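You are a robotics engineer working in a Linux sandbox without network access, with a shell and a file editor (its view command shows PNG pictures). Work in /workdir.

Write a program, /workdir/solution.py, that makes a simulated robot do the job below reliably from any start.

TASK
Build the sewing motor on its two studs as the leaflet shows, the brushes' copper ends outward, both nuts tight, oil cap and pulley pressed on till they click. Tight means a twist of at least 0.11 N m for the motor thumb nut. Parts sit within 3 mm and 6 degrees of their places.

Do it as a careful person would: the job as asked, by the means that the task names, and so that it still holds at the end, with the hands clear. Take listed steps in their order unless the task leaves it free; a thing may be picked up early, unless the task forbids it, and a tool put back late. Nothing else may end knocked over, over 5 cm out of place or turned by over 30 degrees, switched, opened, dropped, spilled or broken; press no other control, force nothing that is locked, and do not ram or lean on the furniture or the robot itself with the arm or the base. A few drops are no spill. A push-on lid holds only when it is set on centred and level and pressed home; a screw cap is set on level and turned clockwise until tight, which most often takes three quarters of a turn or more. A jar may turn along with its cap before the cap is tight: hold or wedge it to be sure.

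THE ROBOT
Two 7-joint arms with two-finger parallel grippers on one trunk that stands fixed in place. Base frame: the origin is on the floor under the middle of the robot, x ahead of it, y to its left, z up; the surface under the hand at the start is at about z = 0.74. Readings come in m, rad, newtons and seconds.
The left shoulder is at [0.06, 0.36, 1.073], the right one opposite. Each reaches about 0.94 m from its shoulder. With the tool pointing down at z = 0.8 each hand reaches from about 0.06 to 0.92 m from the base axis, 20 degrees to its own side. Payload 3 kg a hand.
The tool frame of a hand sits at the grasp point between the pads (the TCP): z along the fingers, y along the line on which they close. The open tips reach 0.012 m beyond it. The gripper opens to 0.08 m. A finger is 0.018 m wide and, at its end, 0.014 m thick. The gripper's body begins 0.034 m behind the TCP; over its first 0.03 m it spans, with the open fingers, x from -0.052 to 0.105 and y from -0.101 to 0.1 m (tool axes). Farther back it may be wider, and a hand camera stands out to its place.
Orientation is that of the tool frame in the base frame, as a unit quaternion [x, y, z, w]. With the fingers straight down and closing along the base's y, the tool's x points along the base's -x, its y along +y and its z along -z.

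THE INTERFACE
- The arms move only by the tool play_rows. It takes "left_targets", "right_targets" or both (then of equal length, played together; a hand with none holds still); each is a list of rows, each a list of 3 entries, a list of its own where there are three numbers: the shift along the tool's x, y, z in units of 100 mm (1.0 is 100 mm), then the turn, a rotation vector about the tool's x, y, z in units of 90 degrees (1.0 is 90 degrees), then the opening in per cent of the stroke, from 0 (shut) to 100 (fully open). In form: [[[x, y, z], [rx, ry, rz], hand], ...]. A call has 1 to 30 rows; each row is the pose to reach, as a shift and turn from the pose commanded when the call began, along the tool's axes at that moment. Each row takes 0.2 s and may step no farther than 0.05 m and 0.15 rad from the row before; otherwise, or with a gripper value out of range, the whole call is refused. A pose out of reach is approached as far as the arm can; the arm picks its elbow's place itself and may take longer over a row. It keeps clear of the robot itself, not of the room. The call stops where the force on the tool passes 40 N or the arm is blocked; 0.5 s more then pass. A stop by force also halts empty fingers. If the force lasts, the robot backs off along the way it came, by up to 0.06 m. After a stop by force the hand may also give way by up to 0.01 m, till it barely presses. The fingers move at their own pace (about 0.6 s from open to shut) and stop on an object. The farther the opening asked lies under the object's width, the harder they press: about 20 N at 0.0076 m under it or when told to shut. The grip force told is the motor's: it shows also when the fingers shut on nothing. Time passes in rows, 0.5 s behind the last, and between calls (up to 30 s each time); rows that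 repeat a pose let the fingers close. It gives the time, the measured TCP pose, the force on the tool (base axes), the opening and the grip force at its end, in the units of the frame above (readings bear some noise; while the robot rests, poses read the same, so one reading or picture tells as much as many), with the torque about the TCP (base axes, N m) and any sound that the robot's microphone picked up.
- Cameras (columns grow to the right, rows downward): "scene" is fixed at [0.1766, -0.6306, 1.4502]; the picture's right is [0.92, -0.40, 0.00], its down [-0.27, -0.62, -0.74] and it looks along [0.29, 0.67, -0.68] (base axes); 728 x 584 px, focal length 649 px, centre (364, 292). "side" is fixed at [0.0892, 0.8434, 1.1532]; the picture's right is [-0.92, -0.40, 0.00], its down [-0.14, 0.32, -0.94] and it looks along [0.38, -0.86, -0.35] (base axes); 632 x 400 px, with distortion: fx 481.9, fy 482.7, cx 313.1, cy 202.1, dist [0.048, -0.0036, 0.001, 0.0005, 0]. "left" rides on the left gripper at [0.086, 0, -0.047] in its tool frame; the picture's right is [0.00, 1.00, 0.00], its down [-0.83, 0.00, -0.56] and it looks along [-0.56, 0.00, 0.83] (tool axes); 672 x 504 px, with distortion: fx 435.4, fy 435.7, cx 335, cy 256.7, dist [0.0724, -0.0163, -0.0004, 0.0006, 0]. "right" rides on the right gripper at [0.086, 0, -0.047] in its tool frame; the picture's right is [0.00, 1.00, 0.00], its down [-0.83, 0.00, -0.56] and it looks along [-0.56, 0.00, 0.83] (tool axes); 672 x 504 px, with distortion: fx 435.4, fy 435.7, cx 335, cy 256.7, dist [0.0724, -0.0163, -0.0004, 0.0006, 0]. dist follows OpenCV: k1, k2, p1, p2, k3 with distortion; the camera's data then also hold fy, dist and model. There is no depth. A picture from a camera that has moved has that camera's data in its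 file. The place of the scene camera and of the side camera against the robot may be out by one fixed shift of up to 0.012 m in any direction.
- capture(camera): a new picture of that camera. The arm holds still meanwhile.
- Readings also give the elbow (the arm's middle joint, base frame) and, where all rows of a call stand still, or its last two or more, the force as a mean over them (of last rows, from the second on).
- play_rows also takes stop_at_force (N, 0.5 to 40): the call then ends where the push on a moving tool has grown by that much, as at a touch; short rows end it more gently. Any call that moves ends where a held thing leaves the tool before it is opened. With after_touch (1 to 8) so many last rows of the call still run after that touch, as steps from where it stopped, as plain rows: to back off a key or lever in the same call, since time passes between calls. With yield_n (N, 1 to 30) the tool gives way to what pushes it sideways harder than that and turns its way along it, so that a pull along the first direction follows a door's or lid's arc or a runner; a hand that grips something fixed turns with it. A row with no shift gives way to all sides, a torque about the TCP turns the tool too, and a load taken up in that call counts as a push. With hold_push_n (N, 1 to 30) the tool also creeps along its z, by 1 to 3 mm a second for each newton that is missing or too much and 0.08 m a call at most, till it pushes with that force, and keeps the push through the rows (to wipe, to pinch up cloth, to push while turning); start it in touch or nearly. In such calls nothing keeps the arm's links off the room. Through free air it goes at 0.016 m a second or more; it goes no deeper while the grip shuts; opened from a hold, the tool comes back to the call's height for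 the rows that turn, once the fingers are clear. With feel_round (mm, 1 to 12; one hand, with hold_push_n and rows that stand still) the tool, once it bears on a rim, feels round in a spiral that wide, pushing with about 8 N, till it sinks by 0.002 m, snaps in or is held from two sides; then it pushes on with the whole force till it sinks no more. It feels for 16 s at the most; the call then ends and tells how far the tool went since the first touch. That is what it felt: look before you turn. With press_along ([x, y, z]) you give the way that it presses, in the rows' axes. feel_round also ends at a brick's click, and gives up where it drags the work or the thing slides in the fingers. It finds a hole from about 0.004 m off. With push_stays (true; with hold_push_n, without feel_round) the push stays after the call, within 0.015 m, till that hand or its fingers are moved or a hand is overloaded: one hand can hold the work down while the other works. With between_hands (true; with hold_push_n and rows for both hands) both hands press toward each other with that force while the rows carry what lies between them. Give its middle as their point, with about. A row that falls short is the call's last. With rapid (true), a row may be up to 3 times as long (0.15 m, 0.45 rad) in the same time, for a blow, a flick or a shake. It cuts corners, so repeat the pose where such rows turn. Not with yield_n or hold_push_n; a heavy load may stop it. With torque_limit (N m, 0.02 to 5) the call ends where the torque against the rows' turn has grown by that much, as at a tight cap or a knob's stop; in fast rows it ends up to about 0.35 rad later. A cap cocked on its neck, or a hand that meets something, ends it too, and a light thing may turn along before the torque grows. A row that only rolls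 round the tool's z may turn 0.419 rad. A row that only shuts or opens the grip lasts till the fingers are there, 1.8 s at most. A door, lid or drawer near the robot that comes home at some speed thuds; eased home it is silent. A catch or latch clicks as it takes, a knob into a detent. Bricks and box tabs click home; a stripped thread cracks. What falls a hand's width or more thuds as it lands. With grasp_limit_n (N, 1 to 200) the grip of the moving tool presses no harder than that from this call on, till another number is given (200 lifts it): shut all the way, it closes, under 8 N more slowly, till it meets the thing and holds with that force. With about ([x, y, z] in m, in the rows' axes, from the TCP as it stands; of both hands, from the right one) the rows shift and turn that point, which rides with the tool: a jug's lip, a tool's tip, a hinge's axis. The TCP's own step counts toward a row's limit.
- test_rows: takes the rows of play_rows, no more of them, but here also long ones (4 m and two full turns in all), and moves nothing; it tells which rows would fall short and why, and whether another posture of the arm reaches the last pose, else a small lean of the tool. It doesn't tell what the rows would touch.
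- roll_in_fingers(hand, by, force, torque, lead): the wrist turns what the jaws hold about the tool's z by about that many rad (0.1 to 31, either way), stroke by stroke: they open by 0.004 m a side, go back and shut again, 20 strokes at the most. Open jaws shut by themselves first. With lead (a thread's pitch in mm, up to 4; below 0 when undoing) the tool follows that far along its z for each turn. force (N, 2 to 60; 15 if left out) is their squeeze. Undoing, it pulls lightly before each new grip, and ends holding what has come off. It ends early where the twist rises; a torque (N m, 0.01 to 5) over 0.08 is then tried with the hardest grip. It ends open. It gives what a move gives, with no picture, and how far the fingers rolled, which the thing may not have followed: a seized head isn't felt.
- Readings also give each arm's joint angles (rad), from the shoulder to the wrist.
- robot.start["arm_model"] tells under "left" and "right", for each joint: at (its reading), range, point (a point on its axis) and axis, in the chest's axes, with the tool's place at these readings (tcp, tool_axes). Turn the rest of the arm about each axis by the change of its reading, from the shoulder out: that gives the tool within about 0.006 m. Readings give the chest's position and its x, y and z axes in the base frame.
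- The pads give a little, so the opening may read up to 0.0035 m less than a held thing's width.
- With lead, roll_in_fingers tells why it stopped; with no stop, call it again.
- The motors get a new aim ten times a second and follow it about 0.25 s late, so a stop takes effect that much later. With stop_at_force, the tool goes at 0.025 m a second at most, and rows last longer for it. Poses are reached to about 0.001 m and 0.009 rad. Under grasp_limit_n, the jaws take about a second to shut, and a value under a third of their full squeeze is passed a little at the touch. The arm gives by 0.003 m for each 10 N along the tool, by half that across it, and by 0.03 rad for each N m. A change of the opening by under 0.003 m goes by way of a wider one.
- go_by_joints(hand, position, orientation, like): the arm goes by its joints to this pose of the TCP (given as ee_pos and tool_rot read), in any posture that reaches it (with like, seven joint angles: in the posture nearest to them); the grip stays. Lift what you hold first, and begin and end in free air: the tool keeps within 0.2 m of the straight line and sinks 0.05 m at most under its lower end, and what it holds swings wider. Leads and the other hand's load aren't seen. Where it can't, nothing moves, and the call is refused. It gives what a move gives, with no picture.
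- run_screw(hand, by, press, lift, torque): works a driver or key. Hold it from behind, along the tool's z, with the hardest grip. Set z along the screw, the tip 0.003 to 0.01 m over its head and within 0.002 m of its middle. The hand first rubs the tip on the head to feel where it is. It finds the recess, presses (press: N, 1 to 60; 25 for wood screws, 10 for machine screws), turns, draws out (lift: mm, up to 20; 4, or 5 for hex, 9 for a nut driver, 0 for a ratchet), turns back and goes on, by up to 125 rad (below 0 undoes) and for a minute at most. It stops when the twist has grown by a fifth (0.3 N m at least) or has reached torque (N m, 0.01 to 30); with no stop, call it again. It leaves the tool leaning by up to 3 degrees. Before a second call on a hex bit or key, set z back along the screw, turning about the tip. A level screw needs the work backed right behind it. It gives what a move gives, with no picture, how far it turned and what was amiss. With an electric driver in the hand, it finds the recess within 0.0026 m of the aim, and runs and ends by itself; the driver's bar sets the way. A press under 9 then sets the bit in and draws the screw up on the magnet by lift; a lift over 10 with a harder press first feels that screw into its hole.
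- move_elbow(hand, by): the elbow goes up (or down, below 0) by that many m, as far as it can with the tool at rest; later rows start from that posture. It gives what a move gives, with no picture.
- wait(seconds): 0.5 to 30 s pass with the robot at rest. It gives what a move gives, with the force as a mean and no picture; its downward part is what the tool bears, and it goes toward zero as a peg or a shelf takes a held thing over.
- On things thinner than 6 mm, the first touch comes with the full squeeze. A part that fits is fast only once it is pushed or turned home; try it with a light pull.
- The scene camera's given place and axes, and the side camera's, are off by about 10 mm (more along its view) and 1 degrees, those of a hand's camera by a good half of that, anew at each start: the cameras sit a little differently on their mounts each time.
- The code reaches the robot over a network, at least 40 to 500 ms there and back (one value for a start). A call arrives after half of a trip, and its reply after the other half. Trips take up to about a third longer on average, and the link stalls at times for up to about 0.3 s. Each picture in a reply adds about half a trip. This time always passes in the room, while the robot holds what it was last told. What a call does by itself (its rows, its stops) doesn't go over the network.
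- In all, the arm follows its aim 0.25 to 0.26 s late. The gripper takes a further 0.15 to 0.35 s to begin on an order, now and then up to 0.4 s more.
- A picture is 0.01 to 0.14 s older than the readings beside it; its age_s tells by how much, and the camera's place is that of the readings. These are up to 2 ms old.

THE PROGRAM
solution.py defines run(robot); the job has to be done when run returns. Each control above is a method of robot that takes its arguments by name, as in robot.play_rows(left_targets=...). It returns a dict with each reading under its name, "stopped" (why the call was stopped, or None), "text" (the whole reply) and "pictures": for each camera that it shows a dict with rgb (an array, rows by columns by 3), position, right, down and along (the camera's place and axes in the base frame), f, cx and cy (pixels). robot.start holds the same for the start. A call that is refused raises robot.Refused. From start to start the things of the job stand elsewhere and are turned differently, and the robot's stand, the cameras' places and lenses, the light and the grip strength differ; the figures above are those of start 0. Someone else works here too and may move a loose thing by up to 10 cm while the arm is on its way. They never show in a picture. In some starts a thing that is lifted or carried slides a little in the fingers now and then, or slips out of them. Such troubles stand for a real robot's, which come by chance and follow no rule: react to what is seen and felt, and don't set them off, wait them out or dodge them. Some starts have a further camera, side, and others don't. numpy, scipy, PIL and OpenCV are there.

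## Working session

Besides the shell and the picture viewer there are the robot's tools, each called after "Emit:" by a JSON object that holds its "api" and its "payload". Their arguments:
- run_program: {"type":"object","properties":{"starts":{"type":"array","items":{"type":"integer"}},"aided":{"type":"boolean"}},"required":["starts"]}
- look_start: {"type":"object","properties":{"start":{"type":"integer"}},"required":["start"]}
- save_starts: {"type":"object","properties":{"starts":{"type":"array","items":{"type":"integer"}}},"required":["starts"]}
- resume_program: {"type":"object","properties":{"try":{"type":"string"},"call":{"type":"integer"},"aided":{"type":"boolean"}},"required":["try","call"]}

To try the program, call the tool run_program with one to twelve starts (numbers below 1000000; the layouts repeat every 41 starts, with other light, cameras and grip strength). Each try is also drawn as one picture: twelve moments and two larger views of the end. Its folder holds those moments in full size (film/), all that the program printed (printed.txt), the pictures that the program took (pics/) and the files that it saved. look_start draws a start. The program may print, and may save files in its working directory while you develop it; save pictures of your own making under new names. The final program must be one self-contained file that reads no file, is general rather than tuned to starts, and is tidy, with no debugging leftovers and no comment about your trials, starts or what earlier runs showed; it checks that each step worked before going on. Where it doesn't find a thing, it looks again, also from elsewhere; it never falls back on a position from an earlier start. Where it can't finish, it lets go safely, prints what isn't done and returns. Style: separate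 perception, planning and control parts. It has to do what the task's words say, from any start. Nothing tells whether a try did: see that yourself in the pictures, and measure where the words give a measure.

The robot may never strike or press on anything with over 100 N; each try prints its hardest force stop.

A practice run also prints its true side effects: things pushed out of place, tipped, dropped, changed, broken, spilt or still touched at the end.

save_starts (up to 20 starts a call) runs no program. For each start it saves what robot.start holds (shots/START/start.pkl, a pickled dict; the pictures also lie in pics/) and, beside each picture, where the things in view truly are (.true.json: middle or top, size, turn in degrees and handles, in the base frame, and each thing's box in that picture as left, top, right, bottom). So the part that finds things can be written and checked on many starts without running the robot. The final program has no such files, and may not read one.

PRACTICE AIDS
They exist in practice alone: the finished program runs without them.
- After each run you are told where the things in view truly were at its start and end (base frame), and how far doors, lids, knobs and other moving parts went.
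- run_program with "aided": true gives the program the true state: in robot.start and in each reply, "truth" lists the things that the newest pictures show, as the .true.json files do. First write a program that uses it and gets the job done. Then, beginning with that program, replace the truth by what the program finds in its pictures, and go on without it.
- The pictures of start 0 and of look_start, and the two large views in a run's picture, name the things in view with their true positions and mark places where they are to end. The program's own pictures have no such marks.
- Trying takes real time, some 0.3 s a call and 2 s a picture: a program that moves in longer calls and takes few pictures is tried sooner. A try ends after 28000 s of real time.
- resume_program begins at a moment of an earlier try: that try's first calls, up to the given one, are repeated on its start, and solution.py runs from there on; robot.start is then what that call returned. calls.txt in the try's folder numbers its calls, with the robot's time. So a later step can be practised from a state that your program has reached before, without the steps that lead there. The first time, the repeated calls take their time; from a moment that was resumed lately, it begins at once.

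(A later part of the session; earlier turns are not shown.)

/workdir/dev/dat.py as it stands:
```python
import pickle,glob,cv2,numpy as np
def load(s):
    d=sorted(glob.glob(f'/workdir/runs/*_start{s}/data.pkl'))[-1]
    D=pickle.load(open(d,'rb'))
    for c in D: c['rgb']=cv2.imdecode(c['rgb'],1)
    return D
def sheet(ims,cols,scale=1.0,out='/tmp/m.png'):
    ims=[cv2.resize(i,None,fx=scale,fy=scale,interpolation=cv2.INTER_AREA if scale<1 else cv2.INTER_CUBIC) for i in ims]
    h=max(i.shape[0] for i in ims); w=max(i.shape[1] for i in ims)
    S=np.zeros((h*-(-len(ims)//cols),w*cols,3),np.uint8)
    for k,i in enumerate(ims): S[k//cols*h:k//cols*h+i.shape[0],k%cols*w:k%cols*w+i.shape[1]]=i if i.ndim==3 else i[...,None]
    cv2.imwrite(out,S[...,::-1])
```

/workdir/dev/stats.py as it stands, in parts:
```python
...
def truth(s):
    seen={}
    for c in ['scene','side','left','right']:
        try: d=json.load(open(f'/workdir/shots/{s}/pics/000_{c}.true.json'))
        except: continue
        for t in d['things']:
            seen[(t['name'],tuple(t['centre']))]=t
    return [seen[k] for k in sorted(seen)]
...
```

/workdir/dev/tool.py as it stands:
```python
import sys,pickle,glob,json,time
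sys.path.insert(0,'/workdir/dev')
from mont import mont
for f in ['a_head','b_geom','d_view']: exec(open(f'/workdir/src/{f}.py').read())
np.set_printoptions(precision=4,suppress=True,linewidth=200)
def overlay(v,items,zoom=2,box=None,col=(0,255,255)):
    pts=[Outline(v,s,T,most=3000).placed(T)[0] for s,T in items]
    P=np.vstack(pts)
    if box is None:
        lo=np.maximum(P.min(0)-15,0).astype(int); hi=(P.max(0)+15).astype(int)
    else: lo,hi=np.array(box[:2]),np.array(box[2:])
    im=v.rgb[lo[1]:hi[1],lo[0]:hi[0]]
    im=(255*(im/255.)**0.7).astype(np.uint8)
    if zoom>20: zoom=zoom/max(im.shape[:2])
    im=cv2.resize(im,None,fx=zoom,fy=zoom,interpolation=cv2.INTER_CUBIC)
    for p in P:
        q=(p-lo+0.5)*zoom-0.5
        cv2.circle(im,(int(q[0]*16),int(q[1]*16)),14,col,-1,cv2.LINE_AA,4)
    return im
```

Emit:
{"api": "run_program", "payload": {"starts": [69,70,71,72,73,74,75,76,77,78,79,80], "aided": true}}

```text
start 69: the program ran to its end; ended at 149 s after 96 calls; force stops 0; side effects: none; picture: runs/021_start69/film.png
truly, at the start (base frame, m): lower end shield middle [0.715, -0.049, 0.825], turned -99.0 degrees; bearing bush middle [0.538, 0.129, 0.759], turned -114.0 degrees; felt oil wick middle [0.58, 0.126, 0.761], turned -90.0 degrees; bearing bush middle [0.7, -0.414, 0.759], turned -173.0 degrees; felt oil wick middle [0.58, -0.246, 0.761], turned -90.0 degrees; brush plate middle [0.649, 0.114, 0.76], turned -100.0 degrees; carbon brush middle [0.677, 0.297, 0.758], turned -90.0 degrees; carbon brush middle [0.81, 0.155, 0.758], turned -134.0 degrees; field stack middle [0.549, 0.223, 0.776], turned 39.0 degrees; armature middle [0.632, 0.282, 0.769], turned -122.0 degrees; cooling fan middle [0.66, -0.185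, 0.762], turned -90.0 degrees; thrust washer middle [0.66, -0.255, 0.763], turned -90.0 degrees; upper end shield middle [0.579, -0.125, 0.764], turned 1.0 degrees; stud sleeve middle [0.58, -0.31, 0.761], turned -90.0 degrees; stud sleeve middle [0.58, -0.37, 0.761], turned -90.0 degrees; oil cap middle [0.524, -0.293, 0.757], turned 82.0 degrees
truly, at the end (base frame, m): lower end shield middle [0.715, -0.049, 0.825], turned -99.0 degrees; bearing bush middle [0.538, 0.129, 0.759], turned -114.0 degrees; felt oil wick middle [0.58, 0.126, 0.761], turned -90.0 degrees; bearing bush middle [0.7, -0.414, 0.759], turned -173.0 degrees; felt oil wick middle [0.58, -0.246, 0.761], turned -90.0 degrees; brush plate middle [0.649, 0.114, 0.76], turned -100.0 degrees; carbon brush middle [0.677, 0.297, 0.758], turned -90.0 degrees; carbon brush middle [0.81, 0.155, 0.758], turned -134.0 degrees; field stack middle [0.549, 0.223, 0.776], turned 39.0 degrees; armature middle [0.632, 0.282, 0.769], turned -122.0 degrees; cooling fan middle [0.66, -0.185, 0.762], turned -90.0 degrees; thrust washer middle [0.66, -0.255, 0.763], turned -90.0 degrees; upper end shield middle [0.579, -0.125, 0.764], turned 1.0 degrees; stud sleeve middle [0.58, -0.31, 0.761], turned -90.0 degrees; stud sleeve middle [0.58, -0.37, 0.761], turned -90.0 degrees; oil cap middle [0.524, -0.293, 0.757], turned 82.0 degrees
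29 193 s real; cpu 6

start 70: the program ran to its end; ended at 197 s after 104 calls; force stops 0; side effects: none; picture: runs/021_start70/film.png
truly, at the start (base frame, m): lower end shield middle [0.437, 0.224, 0.825], turned -102.0 degrees; bearing bush middle [0.366, 0.389, 0.759], turned -47.0 degrees; felt oil wick middle [0.33, 0.326, 0.761], turned -90.0 degrees; bearing bush middle [0.532, 0.182, 0.759], turned 53.0 degrees; felt oil wick middle [0.33, -0.046, 0.761], turned -90.0 degrees; brush plate middle [0.312, 0.125, 0.76], turned -169.0 degrees; carbon brush middle [0.5, 0.334, 0.758], turned -23.0 degrees; carbon brush middle [0.511, 0.307, 0.758], turned -114.0 degrees; field stack middle [0.561, 0.416, 0.776], turned 39.0 degrees; armature middle [0.283, 0.237, 0.769], turned 109.0 degrees; cooling fan middle [0.41, 0.015, 0.762], turned -90.0 degrees; thrust washer middle [0.41, -0.055, 0.763], turned -90.0 degrees; upper end shield middle [0.528, -0.019, 0.764], turned -69.0 degrees; stud sleeve middle [0.33, -0.11, 0.761], turned -90.0 degrees; stud sleeve middle [0.33, -0.17, 0.761], turned -90.0 degrees; oil cap middle [0.265, -0.035, 0.755], turned -83.0 degrees
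truly, at the end (base frame, m): lower end shield middle [0.437, 0.224, 0.825], turned -102.0 degrees; bearing bush middle [0.366, 0.389, 0.759], turned -47.0 degrees; felt oil wick middle [0.33, 0.326, 0.761], turned -90.0 degrees; bearing bush middle [0.532, 0.182, 0.759], turned 53.0 degrees; felt oil wick middle [0.33, -0.046, 0.761], turned -90.0 degrees; brush plate middle [0.312, 0.125, 0.76], turned -169.0 degrees; carbon brush middle [0.5, 0.334, 0.758], turned -23.0 degrees; carbon brush middle [0.511, 0.307, 0.758], turned -114.0 degrees; field stack middle [0.561, 0.416, 0.776], turned 39.0 degrees; armature middle [0.283, 0.237, 0.769], turned 109.0 degrees; cooling fan middle [0.41, 0.015, 0.762], turned -90.0 degrees; thrust washer middle [0.41, -0.055, 0.763], turned -90.0 degrees; upper end shield middle [0.528, -0.019, 0.764], turned -69.0 degrees; stud sleeve middle [0.33, -0.11, 0.761], turned -90.0 degrees; stud sleeve middle [0.33, -0.17, 0.761], turned -90.0 degrees; oil cap middle [0.265, -0.035, 0.755], turned -83.0 degrees
near the left arm didn't get there (out of reach)
near the left arm didn't get there (out of reach)
28 208 s real; cpu 8

start 71: the program ran to its end; ended at 185 s after 110 calls; force stops 0; side effects: none; picture: runs/021_start71/film.png
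truly, at the start (base frame, m): lower end shield middle [0.56, 0.019, 0.825], turned -16.0 degrees; bearing bush middle [0.464, 0.12, 0.759], turned -171.0 degrees; felt oil wick middle [0.38, 0.326, 0.761], turned -90.0 degrees; bearing bush middle [0.434, -0.123, 0.759], turned 38.0 degrees; felt oil wick middle [0.38, -0.046, 0.761], turned -90.0 degrees; brush plate middle [0.45, 0.497, 0.76], turned 64.0 degrees; carbon brush middle [0.5, 0.238, 0.758], turned -89.0 degrees; carbon brush middle [0.568, 0.433, 0.758], turned -68.0 degrees; field stack middle [0.528, 0.313, 0.776], turned 77.0 degrees; armature middle [0.527, 0.169, 0.769], turned -16.0 degrees; cooling fan middle [0.46, 0.015, 0.762], turned -90.0 degrees; thrust washer middle [0.46, -0.055, 0.763], turned -90.0 degrees; upper end shield middle [0.396, 0.198, 0.764], turned -15.0 degrees; stud sleeve middle [0.38, -0.11, 0.761], turned -90.0 degrees; stud sleeve middle [0.38, -0.17, 0.761], turned -90.0 degrees; oil cap middle [0.602, -0.145, 0.757], turned -27.0 degrees
truly, at the end (base frame, m): lower end shield middle [0.56, 0.019, 0.825], turned -16.0 degrees; bearing bush middle [0.464, 0.12, 0.759], turned -171.0 degrees; felt oil wick middle [0.38, 0.326, 0.761], turned -90.0 degrees; bearing bush middle [0.434, -0.123, 0.759], turned 38.0 degrees; felt oil wick middle [0.38, -0.046, 0.761], turned -90.0 degrees; brush plate middle [0.45, 0.497, 0.76], turned 64.0 degrees; carbon brush middle [0.5, 0.238, 0.758], turned -89.0 degrees; carbon brush middle [0.568, 0.433, 0.758], turned -68.0 degrees; field stack middle [0.521, 0.342, 0.776], turned 70.0 degrees; armature middle [0.527, 0.169, 0.769], turned -16.0 degrees; cooling fan middle [0.46, 0.015, 0.762], turned -90.0 degrees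; thrust washer middle [0.46, -0.055, 0.763], turned -90.0 degrees; upper end shield middle [0.396, 0.198, 0.764], turned -15.0 degrees; stud sleeve middle [0.38, -0.11, 0.761], turned -90.0 degrees; stud sleeve middle [0.38, -0.17, 0.761], turned -90.0 degrees; oil cap middle [0.602, -0.145, 0.757], turned -27.0 degrees
31 210 s real; cpu 8

start 72: the program ran to its end; ended at 141 s after 99 calls; force stops 0; side effects: none; picture: runs/021_start72/film.png
truly, at the start (base frame, m): lower end shield middle [0.57, 0.129, 0.825], turned -156.0 degrees; bearing bush middle [0.625, 0.357, 0.759], turned 1.0 degrees; felt oil wick middle [0.43, 0.276, 0.761], turned -90.0 degrees; bearing bush middle [0.552, -0.22, 0.759], turned 23.0 degrees; felt oil wick middle [0.43, -0.096, 0.761], turned -90.0 degrees; brush plate middle [0.516, 0.461, 0.76], turned 108.0 degrees; carbon brush middle [0.593, 0.285, 0.758], turned 126.0 degrees; carbon brush middle [0.383, 0.234, 0.758], turned 117.0 degrees; field stack middle [0.503, 0.322, 0.776], turned -97.0 degrees; armature middle [0.447, 0.061, 0.769], turned 57.0 degrees; cooling fan middle [0.51, -0.035, 0.762], turned -90.0 degrees; thrust washer middle [0.51, -0.105, 0.763], turned -90.0 degrees; upper end shield middle [0.631, -0.112, 0.764], turned 78.0 degrees; stud sleeve middle [0.43, -0.16, 0.761], turned -90.0 degrees; stud sleeve middle [0.43, -0.22, 0.761], turned -90.0 degrees; oil cap middle [0.527, -0.321, 0.752], turned 127.0 degrees
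truly, at the end (base frame, m): lower end shield middle [0.57, 0.129, 0.825], turned -156.0 degrees; bearing bush middle [0.625, 0.357, 0.759], turned 1.0 degrees; felt oil wick middle [0.43, 0.276, 0.761], turned -90.0 degrees; bearing bush middle [0.552, -0.22, 0.759], turned 23.0 degrees; felt oil wick middle [0.43, -0.096, 0.761], turned -90.0 degrees; brush plate middle [0.516, 0.461, 0.76], turned 108.0 degrees; carbon brush middle [0.593, 0.285, 0.758], turned 126.0 degrees; carbon brush middle [0.383, 0.234, 0.758], turned 117.0 degrees; field stack middle [0.516, 0.238, 0.776], turned -93.0 degrees; armature middle [0.447, 0.061, 0.769], turned 57.0 degrees; cooling fan middle [0.51, -0.035, 0.762], turned -90.0 degrees; thrust washer middle [0.51, -0.105, 0.763], turned -90.0 degrees; upper end shield middle [0.631, -0.112, 0.764], turned 78.0 degrees; stud sleeve middle [0.43, -0.16, 0.761], turned -90.0 degrees; stud sleeve middle [0.43, -0.22, 0.761], turned -90.0 degrees; oil cap middle [0.527, -0.321, 0.752], turned 127.0 degrees
29 189 s real; cpu 7

start 73: the program ran to its end; ended at 153 s after 102 calls; force stops 0; side effects: none; picture: runs/021_start73/film.png
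truly, at the start (base frame, m): lower end shield middle [0.553, 0.057, 0.825], turned 9.0 degrees; bearing bush middle [0.4, 0.246, 0.747], turned 114.0 degrees; felt oil wick middle [0.48, 0.276, 0.761], turned -90.0 degrees; bearing bush middle [0.709, 0.18, 0.759], turned 47.0 degrees; felt oil wick middle [0.48, -0.096, 0.761], turned -90.0 degrees; brush plate middle [0.555, 0.439, 0.76], turned 86.0 degrees; carbon brush middle [0.391, 0.32, 0.746], turned -55.0 degrees; carbon brush middle [0.607, 0.386, 0.758], turned -159.0 degrees; field stack middle [0.469, 0.361, 0.776], turned -147.0 degrees; armature middle [0.448, 0.114, 0.769], turned 141.0 degrees; cooling fan middle [0.56, -0.035, 0.762], turned -90.0 degrees; thrust washer middle [0.56, -0.105, 0.763], turned -90.0 degrees; upper end shield middle [0.679, -0.025, 0.764], turned 108.0 degrees; stud sleeve middle [0.48, -0.16, 0.761], turned -90.0 degrees; stud sleeve middle [0.48, -0.22, 0.761], turned -90.0 degrees; oil cap middle [0.502, -0.268, 0.757], turned 57.0 degrees
truly, at the end (base frame, m): lower end shield middle [0.553, 0.057, 0.825], turned 9.0 degrees; bearing bush middle [0.4, 0.246, 0.747], turned 114.0 degrees; felt oil wick middle [0.48, 0.276, 0.761], turned -90.0 degrees; bearing bush middle [0.709, 0.18, 0.759], turned 47.0 degrees; felt oil wick middle [0.48, -0.096, 0.761], turned -90.0 degrees; brush plate middle [0.555, 0.439, 0.76], turned 86.0 degrees; carbon brush middle [0.391, 0.32, 0.746], turned -55.0 degrees; carbon brush middle [0.607, 0.386, 0.758], turned -159.0 degrees; field stack middle [0.469, 0.361, 0.776], turned -147.0 degrees; armature middle [0.448, 0.114, 0.769], turned 141.0 degrees; cooling fan middle [0.56, -0.035, 0.762], turned -90.0 degrees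; thrust washer middle [0.56, -0.105, 0.763], turned -90.0 degrees; upper end shield middle [0.679, -0.025, 0.764], turned 108.0 degrees; stud sleeve middle [0.48, -0.16, 0.761], turned -90.0 degrees; stud sleeve middle [0.48, -0.22, 0.761], turned -90.0 degrees; oil cap middle [0.502, -0.268, 0.757], turned 57.0 degrees
29 198 s real; cpu 7

start 74: the program ran to its end; ended at 165 s after 107 calls; force stops 0; side effects: none; picture: runs/021_start74/film.png
truly, at the start (base frame, m): lower end shield middle [0.381, 0.018, 0.825], turned 54.0 degrees; bearing bush middle [0.594, 0.341, 0.759], turned 114.0 degrees; felt oil wick middle [0.38, 0.226, 0.761], turned -90.0 degrees; bearing bush middle [0.335, 0.14, 0.759], turned 38.0 degrees; felt oil wick middle [0.38, -0.146, 0.761], turned -90.0 degrees; brush plate middle [0.446, 0.429, 0.76], turned -20.0 degrees; carbon brush middle [0.472, 0.174, 0.758], turned 65.0 degrees; carbon brush middle [0.394, 0.113, 0.758], turned 66.0 degrees; field stack middle [0.304, 0.3, 0.772], turned -64.0 degrees; armature middle [0.507, 0.112, 0.769], turned -150.0 degrees; cooling fan middle [0.46, -0.085, 0.762], turned -90.0 degrees; thrust washer middle [0.46, -0.155, 0.763], turned -90.0 degrees; upper end shield middle [0.576, -0.039, 0.764], turned 65.0 degrees; stud sleeve middle [0.38, -0.21, 0.761], turned -90.0 degrees; stud sleeve middle [0.38, -0.27, 0.761], turned -90.0 degrees; oil cap middle [0.569, 0.066, 0.757], turned -128.0 degrees
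truly, at the end (base frame, m): lower end shield middle [0.381, 0.018, 0.825], turned 54.0 degrees; bearing bush middle [0.594, 0.341, 0.759], turned 114.0 degrees; felt oil wick middle [0.38, 0.226, 0.761], turned -90.0 degrees; bearing bush middle [0.335, 0.14, 0.759], turned 38.0 degrees; felt oil wick middle [0.38, -0.146, 0.761], turned -90.0 degrees; brush plate middle [0.446, 0.429, 0.76], turned -20.0 degrees; carbon brush middle [0.472, 0.174, 0.758], turned 65.0 degrees; carbon brush middle [0.394, 0.113, 0.758], turned 66.0 degrees; field stack middle [0.304, 0.3, 0.772], turned -64.0 degrees; armature middle [0.507, 0.112, 0.769], turned -150.0 degrees; cooling fan middle [0.46, -0.085, 0.762], turned -90.0 degrees; thrust washer middle [0.46, -0.155, 0.763], turned -90.0 degrees; upper end shield middle [0.576, -0.039, 0.764], turned 65.0 degrees; stud sleeve middle [0.38, -0.21, 0.761], turned -90.0 degrees; stud sleeve middle [0.38, -0.27, 0.761], turned -90.0 degrees; oil cap middle [0.569, 0.066, 0.757], turned -128.0 degrees
30 205 s real; cpu 7

start 75: the program ran to its end; ended at 175 s after 104 calls; force stops 0; side effects: none; picture: runs/021_start75/film.png
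truly, at the start (base frame, m): lower end shield middle [0.623, 0.021, 0.825], turned 77.0 degrees; bearing bush middle [0.387, -0.161, 0.747], turned -9.0 degrees; felt oil wick middle [0.48, 0.226, 0.761], turned -90.0 degrees; bearing bush middle [0.495, -0.022, 0.759], turned 11.0 degrees; felt oil wick middle [0.48, -0.146, 0.761], turned -90.0 degrees; brush plate middle [0.596, 0.147, 0.76], turned -49.0 degrees; carbon brush middle [0.489, 0.432, 0.758], turned 15.0 degrees; carbon brush middle [0.45, 0.152, 0.758], turned 174.0 degrees; field stack middle [0.478, 0.367, 0.776], turned -37.0 degrees; armature middle [0.532, 0.269, 0.769], turned 130.0 degrees; cooling fan middle [0.56, -0.085, 0.762], turned -90.0 degrees; thrust washer middle [0.56, -0.155, 0.763], turned -90.0 degrees; upper end shield middle [0.575, -0.36, 0.76], turned 70.0 degrees; stud sleeve middle [0.48, -0.21, 0.761], turned -90.0 degrees; stud sleeve middle [0.48, -0.27, 0.761], turned -90.0 degrees; oil cap middle [0.457, 0.048, 0.757], turned -18.0 degrees
truly, at the end (base frame, m): lower end shield middle [0.623, 0.021, 0.825], turned 77.0 degrees; bearing bush middle [0.387, -0.161, 0.747], turned -9.0 degrees; felt oil wick middle [0.48, 0.226, 0.761], turned -90.0 degrees; bearing bush middle [0.495, -0.022, 0.759], turned 11.0 degrees; felt oil wick middle [0.48, -0.146, 0.761], turned -90.0 degrees; brush plate middle [0.596, 0.147, 0.76], turned -49.0 degrees; carbon brush middle [0.489, 0.432, 0.758], turned 15.0 degrees; carbon brush middle [0.45, 0.152, 0.758], turned 174.0 degrees; field stack middle [0.478, 0.367, 0.776], turned -37.0 degrees; armature middle [0.532, 0.269, 0.769], turned 130.0 degrees; cooling fan middle [0.56, -0.085, 0.762], turned -90.0 degrees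; thrust washer middle [0.56, -0.155, 0.763], turned -90.0 degrees; upper end shield middle [0.575, -0.36, 0.76], turned 70.0 degrees; stud sleeve middle [0.48, -0.21, 0.761], turned -90.0 degrees; stud sleeve middle [0.48, -0.27, 0.761], turned -90.0 degrees; oil cap middle [0.457, 0.048, 0.757], turned -18.0 degrees
29 210 s real; cpu 7

start 76: the program ran to its end; ended at 130 s after 97 calls; force stops 0; side effects: none; picture: runs/021_start76/film.png
truly, at the start (base frame, m): lower end shield middle [0.34, 0.017, 0.825], turned 99.0 degrees; bearing bush middle [0.442, 0.225, 0.759], turned 93.0 degrees; felt oil wick middle [0.38, 0.176, 0.761], turned -90.0 degrees; bearing bush middle [0.447, 0.043, 0.759], turned -157.0 degrees; felt oil wick middle [0.38, -0.196, 0.761], turned -90.0 degrees; brush plate middle [0.559, -0.003, 0.76], turned -87.0 degrees; carbon brush middle [0.588, 0.088, 0.758], turned -110.0 degrees; carbon brush middle [0.339, 0.127, 0.758], turned 136.0 degrees; field stack middle [0.513, 0.175, 0.776], turned 173.0 degrees; armature middle [0.532, -0.073, 0.769], turned -170.0 degrees; cooling fan middle [0.46, -0.135, 0.762], turned -90.0 degrees; thrust washer middle [0.46, -0.205, 0.763], turned -90.0 degrees; upper end shield middle [0.341, -0.373, 0.764], turned 90.0 degrees; stud sleeve middle [0.38, -0.26, 0.761], turned -90.0 degrees; stud sleeve middle [0.38, -0.32, 0.761], turned -90.0 degrees; oil cap middle [0.526, -0.372, 0.757], turned -28.0 degrees
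truly, at the end (base frame, m): lower end shield middle [0.34, 0.017, 0.825], turned 99.0 degrees; bearing bush middle [0.442, 0.225, 0.759], turned 93.0 degrees; felt oil wick middle [0.38, 0.176, 0.761], turned -90.0 degrees; bearing bush middle [0.447, 0.043, 0.759], turned -157.0 degrees; felt oil wick middle [0.38, -0.196, 0.761], turned -90.0 degrees; brush plate middle [0.559, -0.003, 0.76], turned -87.0 degrees; carbon brush middle [0.588, 0.088, 0.758], turned -110.0 degrees; carbon brush middle [0.339, 0.127, 0.758], turned 136.0 degrees; field stack middle [0.513, 0.175, 0.776], turned 173.0 degrees; armature middle [0.532, -0.073, 0.769], turned -170.0 degrees; cooling fan middle [0.46, -0.135, 0.762], turned -90.0 degrees; thrust washer middle [0.46, -0.205, 0.763], turned -90.0 degrees; upper end shield middle [0.341, -0.373, 0.764], turned 90.0 degrees; stud sleeve middle [0.38, -0.26, 0.761], turned -90.0 degrees; stud sleeve middle [0.38, -0.32, 0.761], turned -90.0 degrees; oil cap middle [0.526, -0.372, 0.757], turned -28.0 degrees
29 182 s real; cpu 6

start 77: the program ran to its end; ended at 147 s after 99 calls; force stops 0; side effects: none; picture: runs/021_start77/film.png
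truly, at the start (base frame, m): lower end shield middle [0.435, 0.077, 0.825], turned 45.0 degrees; bearing bush middle [0.251, 0.318, 0.747], turned 14.0 degrees; felt oil wick middle [0.33, 0.276, 0.761], turned -90.0 degrees; bearing bush middle [0.554, 0.081, 0.759], turned 44.0 degrees; felt oil wick middle [0.33, -0.096, 0.761], turned -90.0 degrees; brush plate middle [0.346, 0.42, 0.76], turned -65.0 degrees; carbon brush middle [0.565, 0.144, 0.758], turned -33.0 degrees; carbon brush middle [0.56, 0.173, 0.758], turned -104.0 degrees; field stack middle [0.552, 0.394, 0.776], turned -83.0 degrees; armature middle [0.374, 0.214, 0.769], turned -77.0 degrees; cooling fan middle [0.41, -0.035, 0.762], turned -90.0 degrees; thrust washer middle [0.41, -0.105, 0.763], turned -90.0 degrees; upper end shield middle [0.284, 0.068, 0.764], turned -152.0 degrees; stud sleeve middle [0.33, -0.16, 0.761], turned -90.0 degrees; stud sleeve middle [0.33, -0.22, 0.761], turned -90.0 degrees; oil cap middle [0.336, -0.319, 0.753], turned 0.0 degrees
truly, at the end (base frame, m): lower end shield middle [0.435, 0.077, 0.825], turned 45.0 degrees; bearing bush middle [0.251, 0.318, 0.747], turned 14.0 degrees; felt oil wick middle [0.33, 0.276, 0.761], turned -90.0 degrees; bearing bush middle [0.554, 0.081, 0.759], turned 44.0 degrees; felt oil wick middle [0.33, -0.096, 0.761], turned -90.0 degrees; brush plate middle [0.346, 0.42, 0.76], turned -65.0 degrees; carbon brush middle [0.565, 0.144, 0.758], turned -33.0 degrees; carbon brush middle [0.56, 0.173, 0.758], turned -104.0 degrees; field stack middle [0.552, 0.394, 0.776], turned -83.0 degrees; armature middle [0.374, 0.214, 0.769], turned -77.0 degrees; cooling fan middle [0.41, -0.035, 0.762], turned -90.0 degrees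; thrust washer middle [0.41, -0.105, 0.763], turned -90.0 degrees; upper end shield middle [0.284, 0.068, 0.764], turned -152.0 degrees; stud sleeve middle [0.33, -0.16, 0.761], turned -90.0 degrees; stud sleeve middle [0.33, -0.22, 0.761], turned -90.0 degrees; oil cap middle [0.336, -0.319, 0.753], turned 0.0 degrees
near the left arm didn't get there (out of reach)
near the left arm didn't get there (out of reach)
28 196 s real; cpu 7

start 78: the program ran to its end; ended at 144 s after 95 calls; force stops 0; side effects: none; picture: runs/021_start78/film.png
truly, at the start (base frame, m): lower end shield middle [0.279, 0.117, 0.825], turned 83.0 degrees; bearing bush middle [0.367, 0.394, 0.759], turned -93.0 degrees; felt oil wick middle [0.33, 0.326, 0.761], turned -90.0 degrees; bearing bush middle [0.236, 0.321, 0.747], turned -1.0 degrees; felt oil wick middle [0.33, -0.046, 0.761], turned -90.0 degrees; brush plate middle [0.407, 0.332, 0.76], turned -13.0 degrees; carbon brush middle [0.248, 0.35, 0.746], turned -39.0 degrees; carbon brush middle [0.515, 0.374, 0.758], turned 177.0 degrees; field stack middle [0.524, 0.119, 0.776], turned -100.0 degrees; armature middle [0.396, 0.505, 0.769], turned 9.0 degrees; cooling fan middle [0.41, 0.015, 0.762], turned -90.0 degrees; thrust washer middle [0.41, -0.055, 0.763], turned -90.0 degrees; upper end shield middle [0.515, -0.036, 0.764], turned 31.0 degrees; stud sleeve middle [0.33, -0.11, 0.761], turned -90.0 degrees; stud sleeve middle [0.33, -0.17, 0.761], turned -90.0 degrees; oil cap middle [0.578, -0.212, 0.757], turned -42.0 degrees
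truly, at the end (base frame, m): lower end shield middle [0.279, 0.117, 0.825], turned 83.0 degrees; bearing bush middle [0.367, 0.394, 0.759], turned -93.0 degrees; felt oil wick middle [0.33, 0.326, 0.761], turned -90.0 degrees; bearing bush middle [0.236, 0.321, 0.747], turned -1.0 degrees; felt oil wick middle [0.33, -0.046, 0.761], turned -90.0 degrees; brush plate middle [0.407, 0.332, 0.76], turned -13.0 degrees; carbon brush middle [0.248, 0.35, 0.746], turned -39.0 degrees; carbon brush middle [0.515, 0.374, 0.758], turned 177.0 degrees; field stack middle [0.524, 0.119, 0.776], turned -100.0 degrees; armature middle [0.396, 0.505, 0.769], turned 9.0 degrees; cooling fan middle [0.41, 0.015, 0.762], turned -90.0 degrees; thrust washer middle [0.41, -0.055, 0.763], turned -90.0 degrees; upper end shield middle [0.515, -0.036, 0.764], turned 31.0 degrees; stud sleeve middle [0.33, -0.11, 0.761], turned -90.0 degrees; stud sleeve middle [0.33, -0.17, 0.761], turned -90.0 degrees; oil cap middle [0.578, -0.212, 0.757], turned -42.0 degrees
28 172 s real; cpu 7

start 79: the program ran to its end; ended at 135 s after 96 calls; force stops 0; side effects: none; picture: runs/021_start79/film.png
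truly, at the start (base frame, m): lower end shield middle [0.441, 0.062, 0.825], turned 119.0 degrees; bearing bush middle [0.61, -0.009, 0.759], turned -73.0 degrees; felt oil wick middle [0.48, 0.226, 0.761], turned -90.0 degrees; bearing bush middle [0.607, -0.152, 0.759], turned -37.0 degrees; felt oil wick middle [0.48, -0.146, 0.761], turned -90.0 degrees; brush plate middle [0.574, 0.201, 0.76], turned 125.0 degrees; carbon brush middle [0.682, 0.367, 0.758], turned 116.0 degrees; carbon brush middle [0.402, 0.365, 0.746], turned -139.0 degrees; field stack middle [0.503, 0.35, 0.776], turned -17.0 degrees; armature middle [0.616, 0.392, 0.769], turned 109.0 degrees; cooling fan middle [0.56, -0.085, 0.762], turned -90.0 degrees; thrust washer middle [0.56, -0.155, 0.763], turned -90.0 degrees; upper end shield middle [0.638, 0.1, 0.764], turned 108.0 degrees; stud sleeve middle [0.48, -0.21, 0.761], turned -90.0 degrees; stud sleeve middle [0.48, -0.27, 0.761], turned -90.0 degrees; oil cap middle [0.424, -0.235, 0.757], turned -80.0 degrees
truly, at the end (base frame, m): lower end shield middle [0.441, 0.062, 0.825], turned 119.0 degrees; bearing bush middle [0.61, -0.009, 0.759], turned -73.0 degrees; felt oil wick middle [0.48, 0.226, 0.761], turned -90.0 degrees; bearing bush middle [0.607, -0.152, 0.759], turned -37.0 degrees; felt oil wick middle [0.48, -0.146, 0.761], turned -90.0 degrees; brush plate middle [0.574, 0.201, 0.76], turned 125.0 degrees; carbon brush middle [0.682, 0.367, 0.758], turned 116.0 degrees; carbon brush middle [0.402, 0.365, 0.746], turned -139.0 degrees; field stack middle [0.503, 0.35, 0.776], turned -17.0 degrees; armature middle [0.616, 0.392, 0.769], turned 109.0 degrees; cooling fan middle [0.56, -0.085, 0.762], turned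 -90.0 degrees; upper end shield middle [0.638, 0.1, 0.764], turned 108.0 degrees; stud sleeve middle [0.48, -0.21, 0.761], turned -90.0 degrees; stud sleeve middle [0.48, -0.27, 0.761], turned -90.0 degrees; oil cap middle [0.424, -0.235, 0.757], turned -80.0 degrees; motor thumb nut middle [0.587, -0.294, 0.759], turned -90.0 degrees
29 173 s real; cpu 6

start 80: the program ran to its end; ended at 160 s after 104 calls; force stops 0; side effects: none; picture: runs/021_start80/film.png
truly, at the start (base frame, m): lower end shield middle [0.47, 0.036, 0.825], turned 93.0 degrees; bearing bush middle [0.582, 0.047, 0.759], turned -91.0 degrees; felt oil wick middle [0.38, 0.226, 0.761], turned -90.0 degrees; bearing bush middle [0.376, 0.264, 0.759], turned 166.0 degrees; felt oil wick middle [0.38, -0.146, 0.761], turned -90.0 degrees; brush plate middle [0.312, -0.005, 0.757], turned -94.0 degrees; carbon brush middle [0.476, 0.292, 0.758], turned -142.0 degrees; carbon brush middle [0.314, 0.208, 0.746], turned 5.0 degrees; field stack middle [0.537, 0.147, 0.776], turned -76.0 degrees; armature middle [0.383, 0.064, 0.769], turned 144.0 degrees; cooling fan middle [0.46, -0.085, 0.762], turned -90.0 degrees; thrust washer middle [0.46, -0.155, 0.763], turned -90.0 degrees; upper end shield middle [0.544, -0.289, 0.764], turned -135.0 degrees; stud sleeve middle [0.38, -0.21, 0.761], turned -90.0 degrees; stud sleeve middle [0.38, -0.27, 0.761], turned -90.0 degrees; oil cap middle [0.484, -0.381, 0.745], turned 116.0 degrees
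truly, at the end (base frame, m): lower end shield middle [0.47, 0.036, 0.825], turned 93.0 degrees; bearing bush middle [0.582, 0.047, 0.759], turned -91.0 degrees; felt oil wick middle [0.38, 0.226, 0.761], turned -90.0 degrees; bearing bush middle [0.376, 0.264, 0.759], turned 166.0 degrees; felt oil wick middle [0.38, -0.146, 0.761], turned -90.0 degrees; brush plate middle [0.312, -0.005, 0.757], turned -94.0 degrees; carbon brush middle [0.476, 0.292, 0.758], turned -142.0 degrees; carbon brush middle [0.314, 0.208, 0.746], turned 5.0 degrees; field stack middle [0.537, 0.147, 0.776], turned -76.0 degrees; armature middle [0.383, 0.064, 0.769], turned 144.0 degrees; cooling fan middle [0.46, -0.085, 0.762], turned -90.0 degrees; thrust washer middle [0.46, -0.155, 0.763], turned -90.0 degrees; upper end shield middle [0.544, -0.289, 0.764], turned -135.0 degrees; stud sleeve middle [0.38, -0.21, 0.761], turned -90.0 degrees; stud sleeve middle [0.38, -0.27, 0.761], turned -90.0 degrees; oil cap middle [0.484, -0.381, 0.745], turned 116.0 degrees
near the left arm refused a move: it found no way there; nothing moved
28 182 s real; cpu 8
```

```bash
cd /workdir
cat > dev/tr.py <<'E'
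import sys,pickle; sys.path.insert(0,'/workdir/dev')
from dat import *
T={}
for s in range(41,81):
    D=pickle.load(open(sorted(glob.glob(f'/workdir/runs/*_start{s}/data.pkl'))[-1],'rb'))
    th=[]
    for c in D:
        for t in c['truth']:
            if not any(u['name']==t['name'] and np.linalg.norm(np.array(u['centre'])-t['centre'])<0.004 for u in th): th.append(t)
    T[s]=th
pickle.dump(T,open('/workdir/dev/truth.pkl','wb'))
import collections
print(collections.Counter(t['name'] for s in T for t in T[s]))
for s in T:
    print(s,' '.join(f"{t['name'].split()[-1][:6]}:{t['tilt']}@{t['centre'][0]:.2f},{t['centre'][1]:.2f},{t['centre'][2]*1000-752:.0f}" for t in T[s] if t['tilt']>2 and 'armat' not in t['name'] and 'leaf' not in t['name']))
print([ (t['centre'],t['yaw'],t['size'],t['tilt']) for t in T[41] if 'leaf' in t['name']])
E
python dev/tr.py
```

```text
Counter({'bearing bush': 80, 'felt oil wick': 80, 'carbon brush': 80, 'stud sleeve': 80, 'field stack': 45, 'brush plate': 41, 'lower end shield': 40, 'armature': 40, 'cooling fan': 40, 'thrust washer': 40, 'upper end shield': 40, 'oil cap': 40})
41 shield:20@0.31,-0.24,9
42 
43 bush:180@0.24,-0.03,-5 shield:17@0.59,-0.34,8
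44 cap:22@0.25,-0.34,-1
45 bush:90@0.34,0.50,-4 shield:13@0.59,-0.23,8
46 plate:16@0.26,0.43,5 stack:16@0.26,0.16,21
47 cap:34@0.31,-0.21,2
48 
49 
50 
51 
52 shield:13@0.44,-0.40,8
53 plate:17@0.26,0.16,6
54 
55 
56 shield:18@0.31,-0.01,11
57 
58 
59 stack:19@0.26,-0.05,22
60 brush:90@0.25,0.16,-9
61 
62 bush:90@0.25,-0.19,-4 cap:40@0.27,-0.14,3
63 plate:19@0.36,0.10,7
64 shield:21@0.36,-0.07,10 cap:35@0.43,-0.37,2
65 
66 
67 cap:27@0.36,-0.13,0
68 
69 
70 cap:39@0.27,-0.04,3
71 
72 cap:26@0.53,-0.32,0
73 
74 stack:16@0.30,0.30,20
75 shield:13@0.57,-0.36,8
76 
77 cap:30@0.34,-0.32,1
78 
79 
80 plate:20@0.31,-0.01,5
[]
```

```bash
cd /workdir; python -c "
import sys; sys.path.insert(0,'dev')
from dat import *
ims=[]
for s in (45,51,62,64,69,72):
    D=load(s); m=[c['rgb'] for c in D if c['tag']=='mid' and c['hand']=='right']
    ims+=m[:2]
sheet(ims,3,0.95)
"; cat dev/stats.py | head -30; cat dev/ba.py
```

```text
import json,pickle,glob,collections,numpy as np
def truth(s):
    seen={}
    for c in ['scene','side','left','right']:
        try: d=json.load(open(f'/workdir/shots/{s}/pics/000_{c}.true.json'))
        except: continue
        for t in d['things']:
            seen[(t['name'],tuple(t['centre']))]=t
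    return [seen[k] for k in sorted(seen)]
if __name__=='__main__':
    by=collections.defaultdict(list)
    for s in range(40):
        T=truth(s)
        st=pickle.load(open(f'/workdir/shots/{s}/start.pkl','rb'))
        fan=[t for t in T if t['name']=='cooling fan']
        base=[t for t in T if t['name']=='lower end shield']
        odd=[(t['name'],t['centre'],t['tilt']) for t in T if (t['tilt']>2 and t['name']!='armature') or (t['name']=='armature' and (abs(t['tilt']-90)>3 or t['centre'][2]<0.765))]
        print(s,len(T),'fan',fan[0]['centre'] if fan else None,'base',base[0]['centre'][:2],base[0]['yaw'],odd)
        for t in T: by[t['name']].append(t['centre'])
    for k,v in by.items():
        v=np.array(v); print(k,len(v),v.min(0),v.max(0))
exec(open('/workdir/dev/tool.py').read())
class Item:
    def __init__(s,build,T,params=None,dof=(0,1,5),name=''):
        s.build,s.T,s.params,s.dof,s.name=build,T,dict(params or {}),list(dof),name
    def shape(s,**kw): return s.build(**{**{k:v+1.2345e-3 for k,v in s.params.items()},**{k:v+1.2345e-3 for k,v in kw.items()}})
def alledges(sh,eye): 
    E=np.vstack([E for so in sh.solids for E in so.edges(eye/MM)]); E[:,:3]*=MM; return E
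def ba(V,items,mounts,reaches,free_mount=True,per_view=0,per_view_rot=0,free_shape=True,verbose=False,screens=True,lens=None):
    """V: views with .hand; mounts: dict hand->4x4"""
    hands=sorted(mounts)
    for v in V:
        if not hasattr(v,'off'): v.off=np.zeros(6)
    def setpose(v):
        v.pose=nudged(v.told@mounts[v.hand],v.off)
        if lens is not None:
            if not hasattr(v,'l0'): v.l0=(v.focal.copy(),v.centre.copy(),v.dist.copy())
            setlens(v,lens[v.hand])
    def setlens(v,l):
        v.focal=v.l0[0]*(1+np.array([l[0],l[0]+l[4]])); v.centre=v.l0[1]+l[1:3]*435; v.dist=v.l0[2]+np.r_[l[3],0,0,0,0]
    for reach in reaches:
        idx={};n=0;prior=[]
        for h in hands: idx[h]=n;n+=11;prior+=[0.01 if free_mount else 1e-8]*6+(list(lens['prior']) if lens else [1e-9]*5)
        for i,it in enumerate(items):
            idx[i]=n;n+=6+len(it.params);prior+=[(0.01 if k<3 else 0.1) if k in it.dof else 1e-8 for k in range(6)]+[1.0 if free_shape and reach<=5 else 1e-6]*len(it.params)
        off0=n
        for v in V: n+=6;prior+=[per_view or 1e-9]*3+[per_view_rot or 1e-9]*3
        offset=np.r_[np.zeros(off0),np.concatenate([v.off for v in V])]
        M=[];W=[];J=[];tag=[]
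        shapes=[it.shape() for it in items]
        for i,it in enumerate(items):
            sh=shapes[i]; var=[it.shape(**{k:val+1e-4}) for k,val in it.params.items()] if free_shape and reach<=5 else []
            for vi,v in enumerate(V):
                setpose(v)
                eye=apply(inverse(it.T),v.eye)
                E=alledges(sh,eye); px=v.project(apply(it.T,E[:,:3]))
                keep=np.flatnonzero(v.shows(px)); 
                if len(keep)<10: continue
                keep=keep[~sh.hides(E[keep,:3],eye)]
                if screens:
                    for j,o in enumerate(items):
                        if j!=i and len(keep): keep=keep[~shapes[j].hides(apply(inverse(o.T)@it.T,E[keep,:3]),apply(inverse(o.T),v.eye))]
                if len(keep)<10: continue
                O=Outline.__new__(Outline);O.view=v;O.points=E[keep,:3];O.ways=E[keep,3:]
                nrm,found,w=O.match(it.T,reach); P=apply(it.T,O.points); px=v.project(P)
                j=np.zeros((len(P),n)); e=1e-6
                d=lambda q:np.sum((q-px)*nrm,1)
                for k in range(6):
                    st=np.zeros(6);st[k]=e
                    j[:,idx[v.hand]+k]=d(v.project(P,v.pose@nudged(np.eye(4),st)))/e
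                    j[:,idx[i]+k]=d(v.project(apply(nudged(it.T,st),O.points)))/e
                    j[:,off0+6*vi+k]=d(v.project(P,nudged(v.pose,st)))/e
                if lens:
                    for k in range(5):
                        setlens(v,lens[v.hand]+np.eye(5)[k]*e); j[:,idx[v.hand]+6+k]=d(v.project(P))/e
                    setlens(v,lens[v.hand])
                for k,s2 in enumerate(var):
                    E2=alledges(s2,eye)
                    if len(E2)==len(E): j[:,idx[i]+6+k]=d(v.project(apply(it.T,E2[keep,:3])))/1e-4
                M.append(d(found));W.append(w);J.append(j);tag.append((i,vi))
        m,w,j=np.concatenate(M),np.concatenate(W),np.vstack(J)
        st=robust_step(m,w,j,max(1.0,reach*0.5),np.array(prior),offset)
        for h in hands: mounts[h]=mounts[h]@nudged(np.eye(4),st[idx[h]:idx[h]+6])
        if lens:
            for h in hands: lens[h]=lens[h]+st[idx[h]+6:idx[h]+11]
        for i,it in enumerate(items):
            it.T=nudged(it.T,st[idx[i]:idx[i]+6])
            for k,key in enumerate(it.params): it.params[key]+=st[idx[i]+6+k]
        for vi,v in enumerate(V): v.off=v.off+st[off0+6*vi:off0+6*vi+6]; setpose(v)
        if verbose: print(reach,'med',np.median(np.abs(m[w>0.5])).round(3),len(m))
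    return np.median(np.abs(m[w>0.5]))
def show(items,mounts=None):
    for h,m in (mounts or {}).items(): print(h,m[:3,3]*1000,turn_vector(m[:3,:3])*1000)
    for it in items: print(it.name,it.T[:3,3],'yaw %.2f tilt %.2f'%(np.degrees(yaw_of(it.T)),np.degrees(tilt_of(it.T))),{k:round(float(v),2) for k,v in it.params.items()})
NOM=frame([0.086,0,-0.047],Rotation.from_matrix(np.array([[0,1,0],[-0.8273,0,-0.5618],[-0.5618,0,0.8273]]).T).as_matrix())
def mk(c,hand=None):
    v=View(c); v.hand=hand or c['hand']; v.tool=frame(c['tcp'][0],v.told[:3,:3]@NOM[:3,:3].T); v.tcp=frame(*c['tcp']); v.told=v.tool@NOM; v.pose=v.told; return v
```

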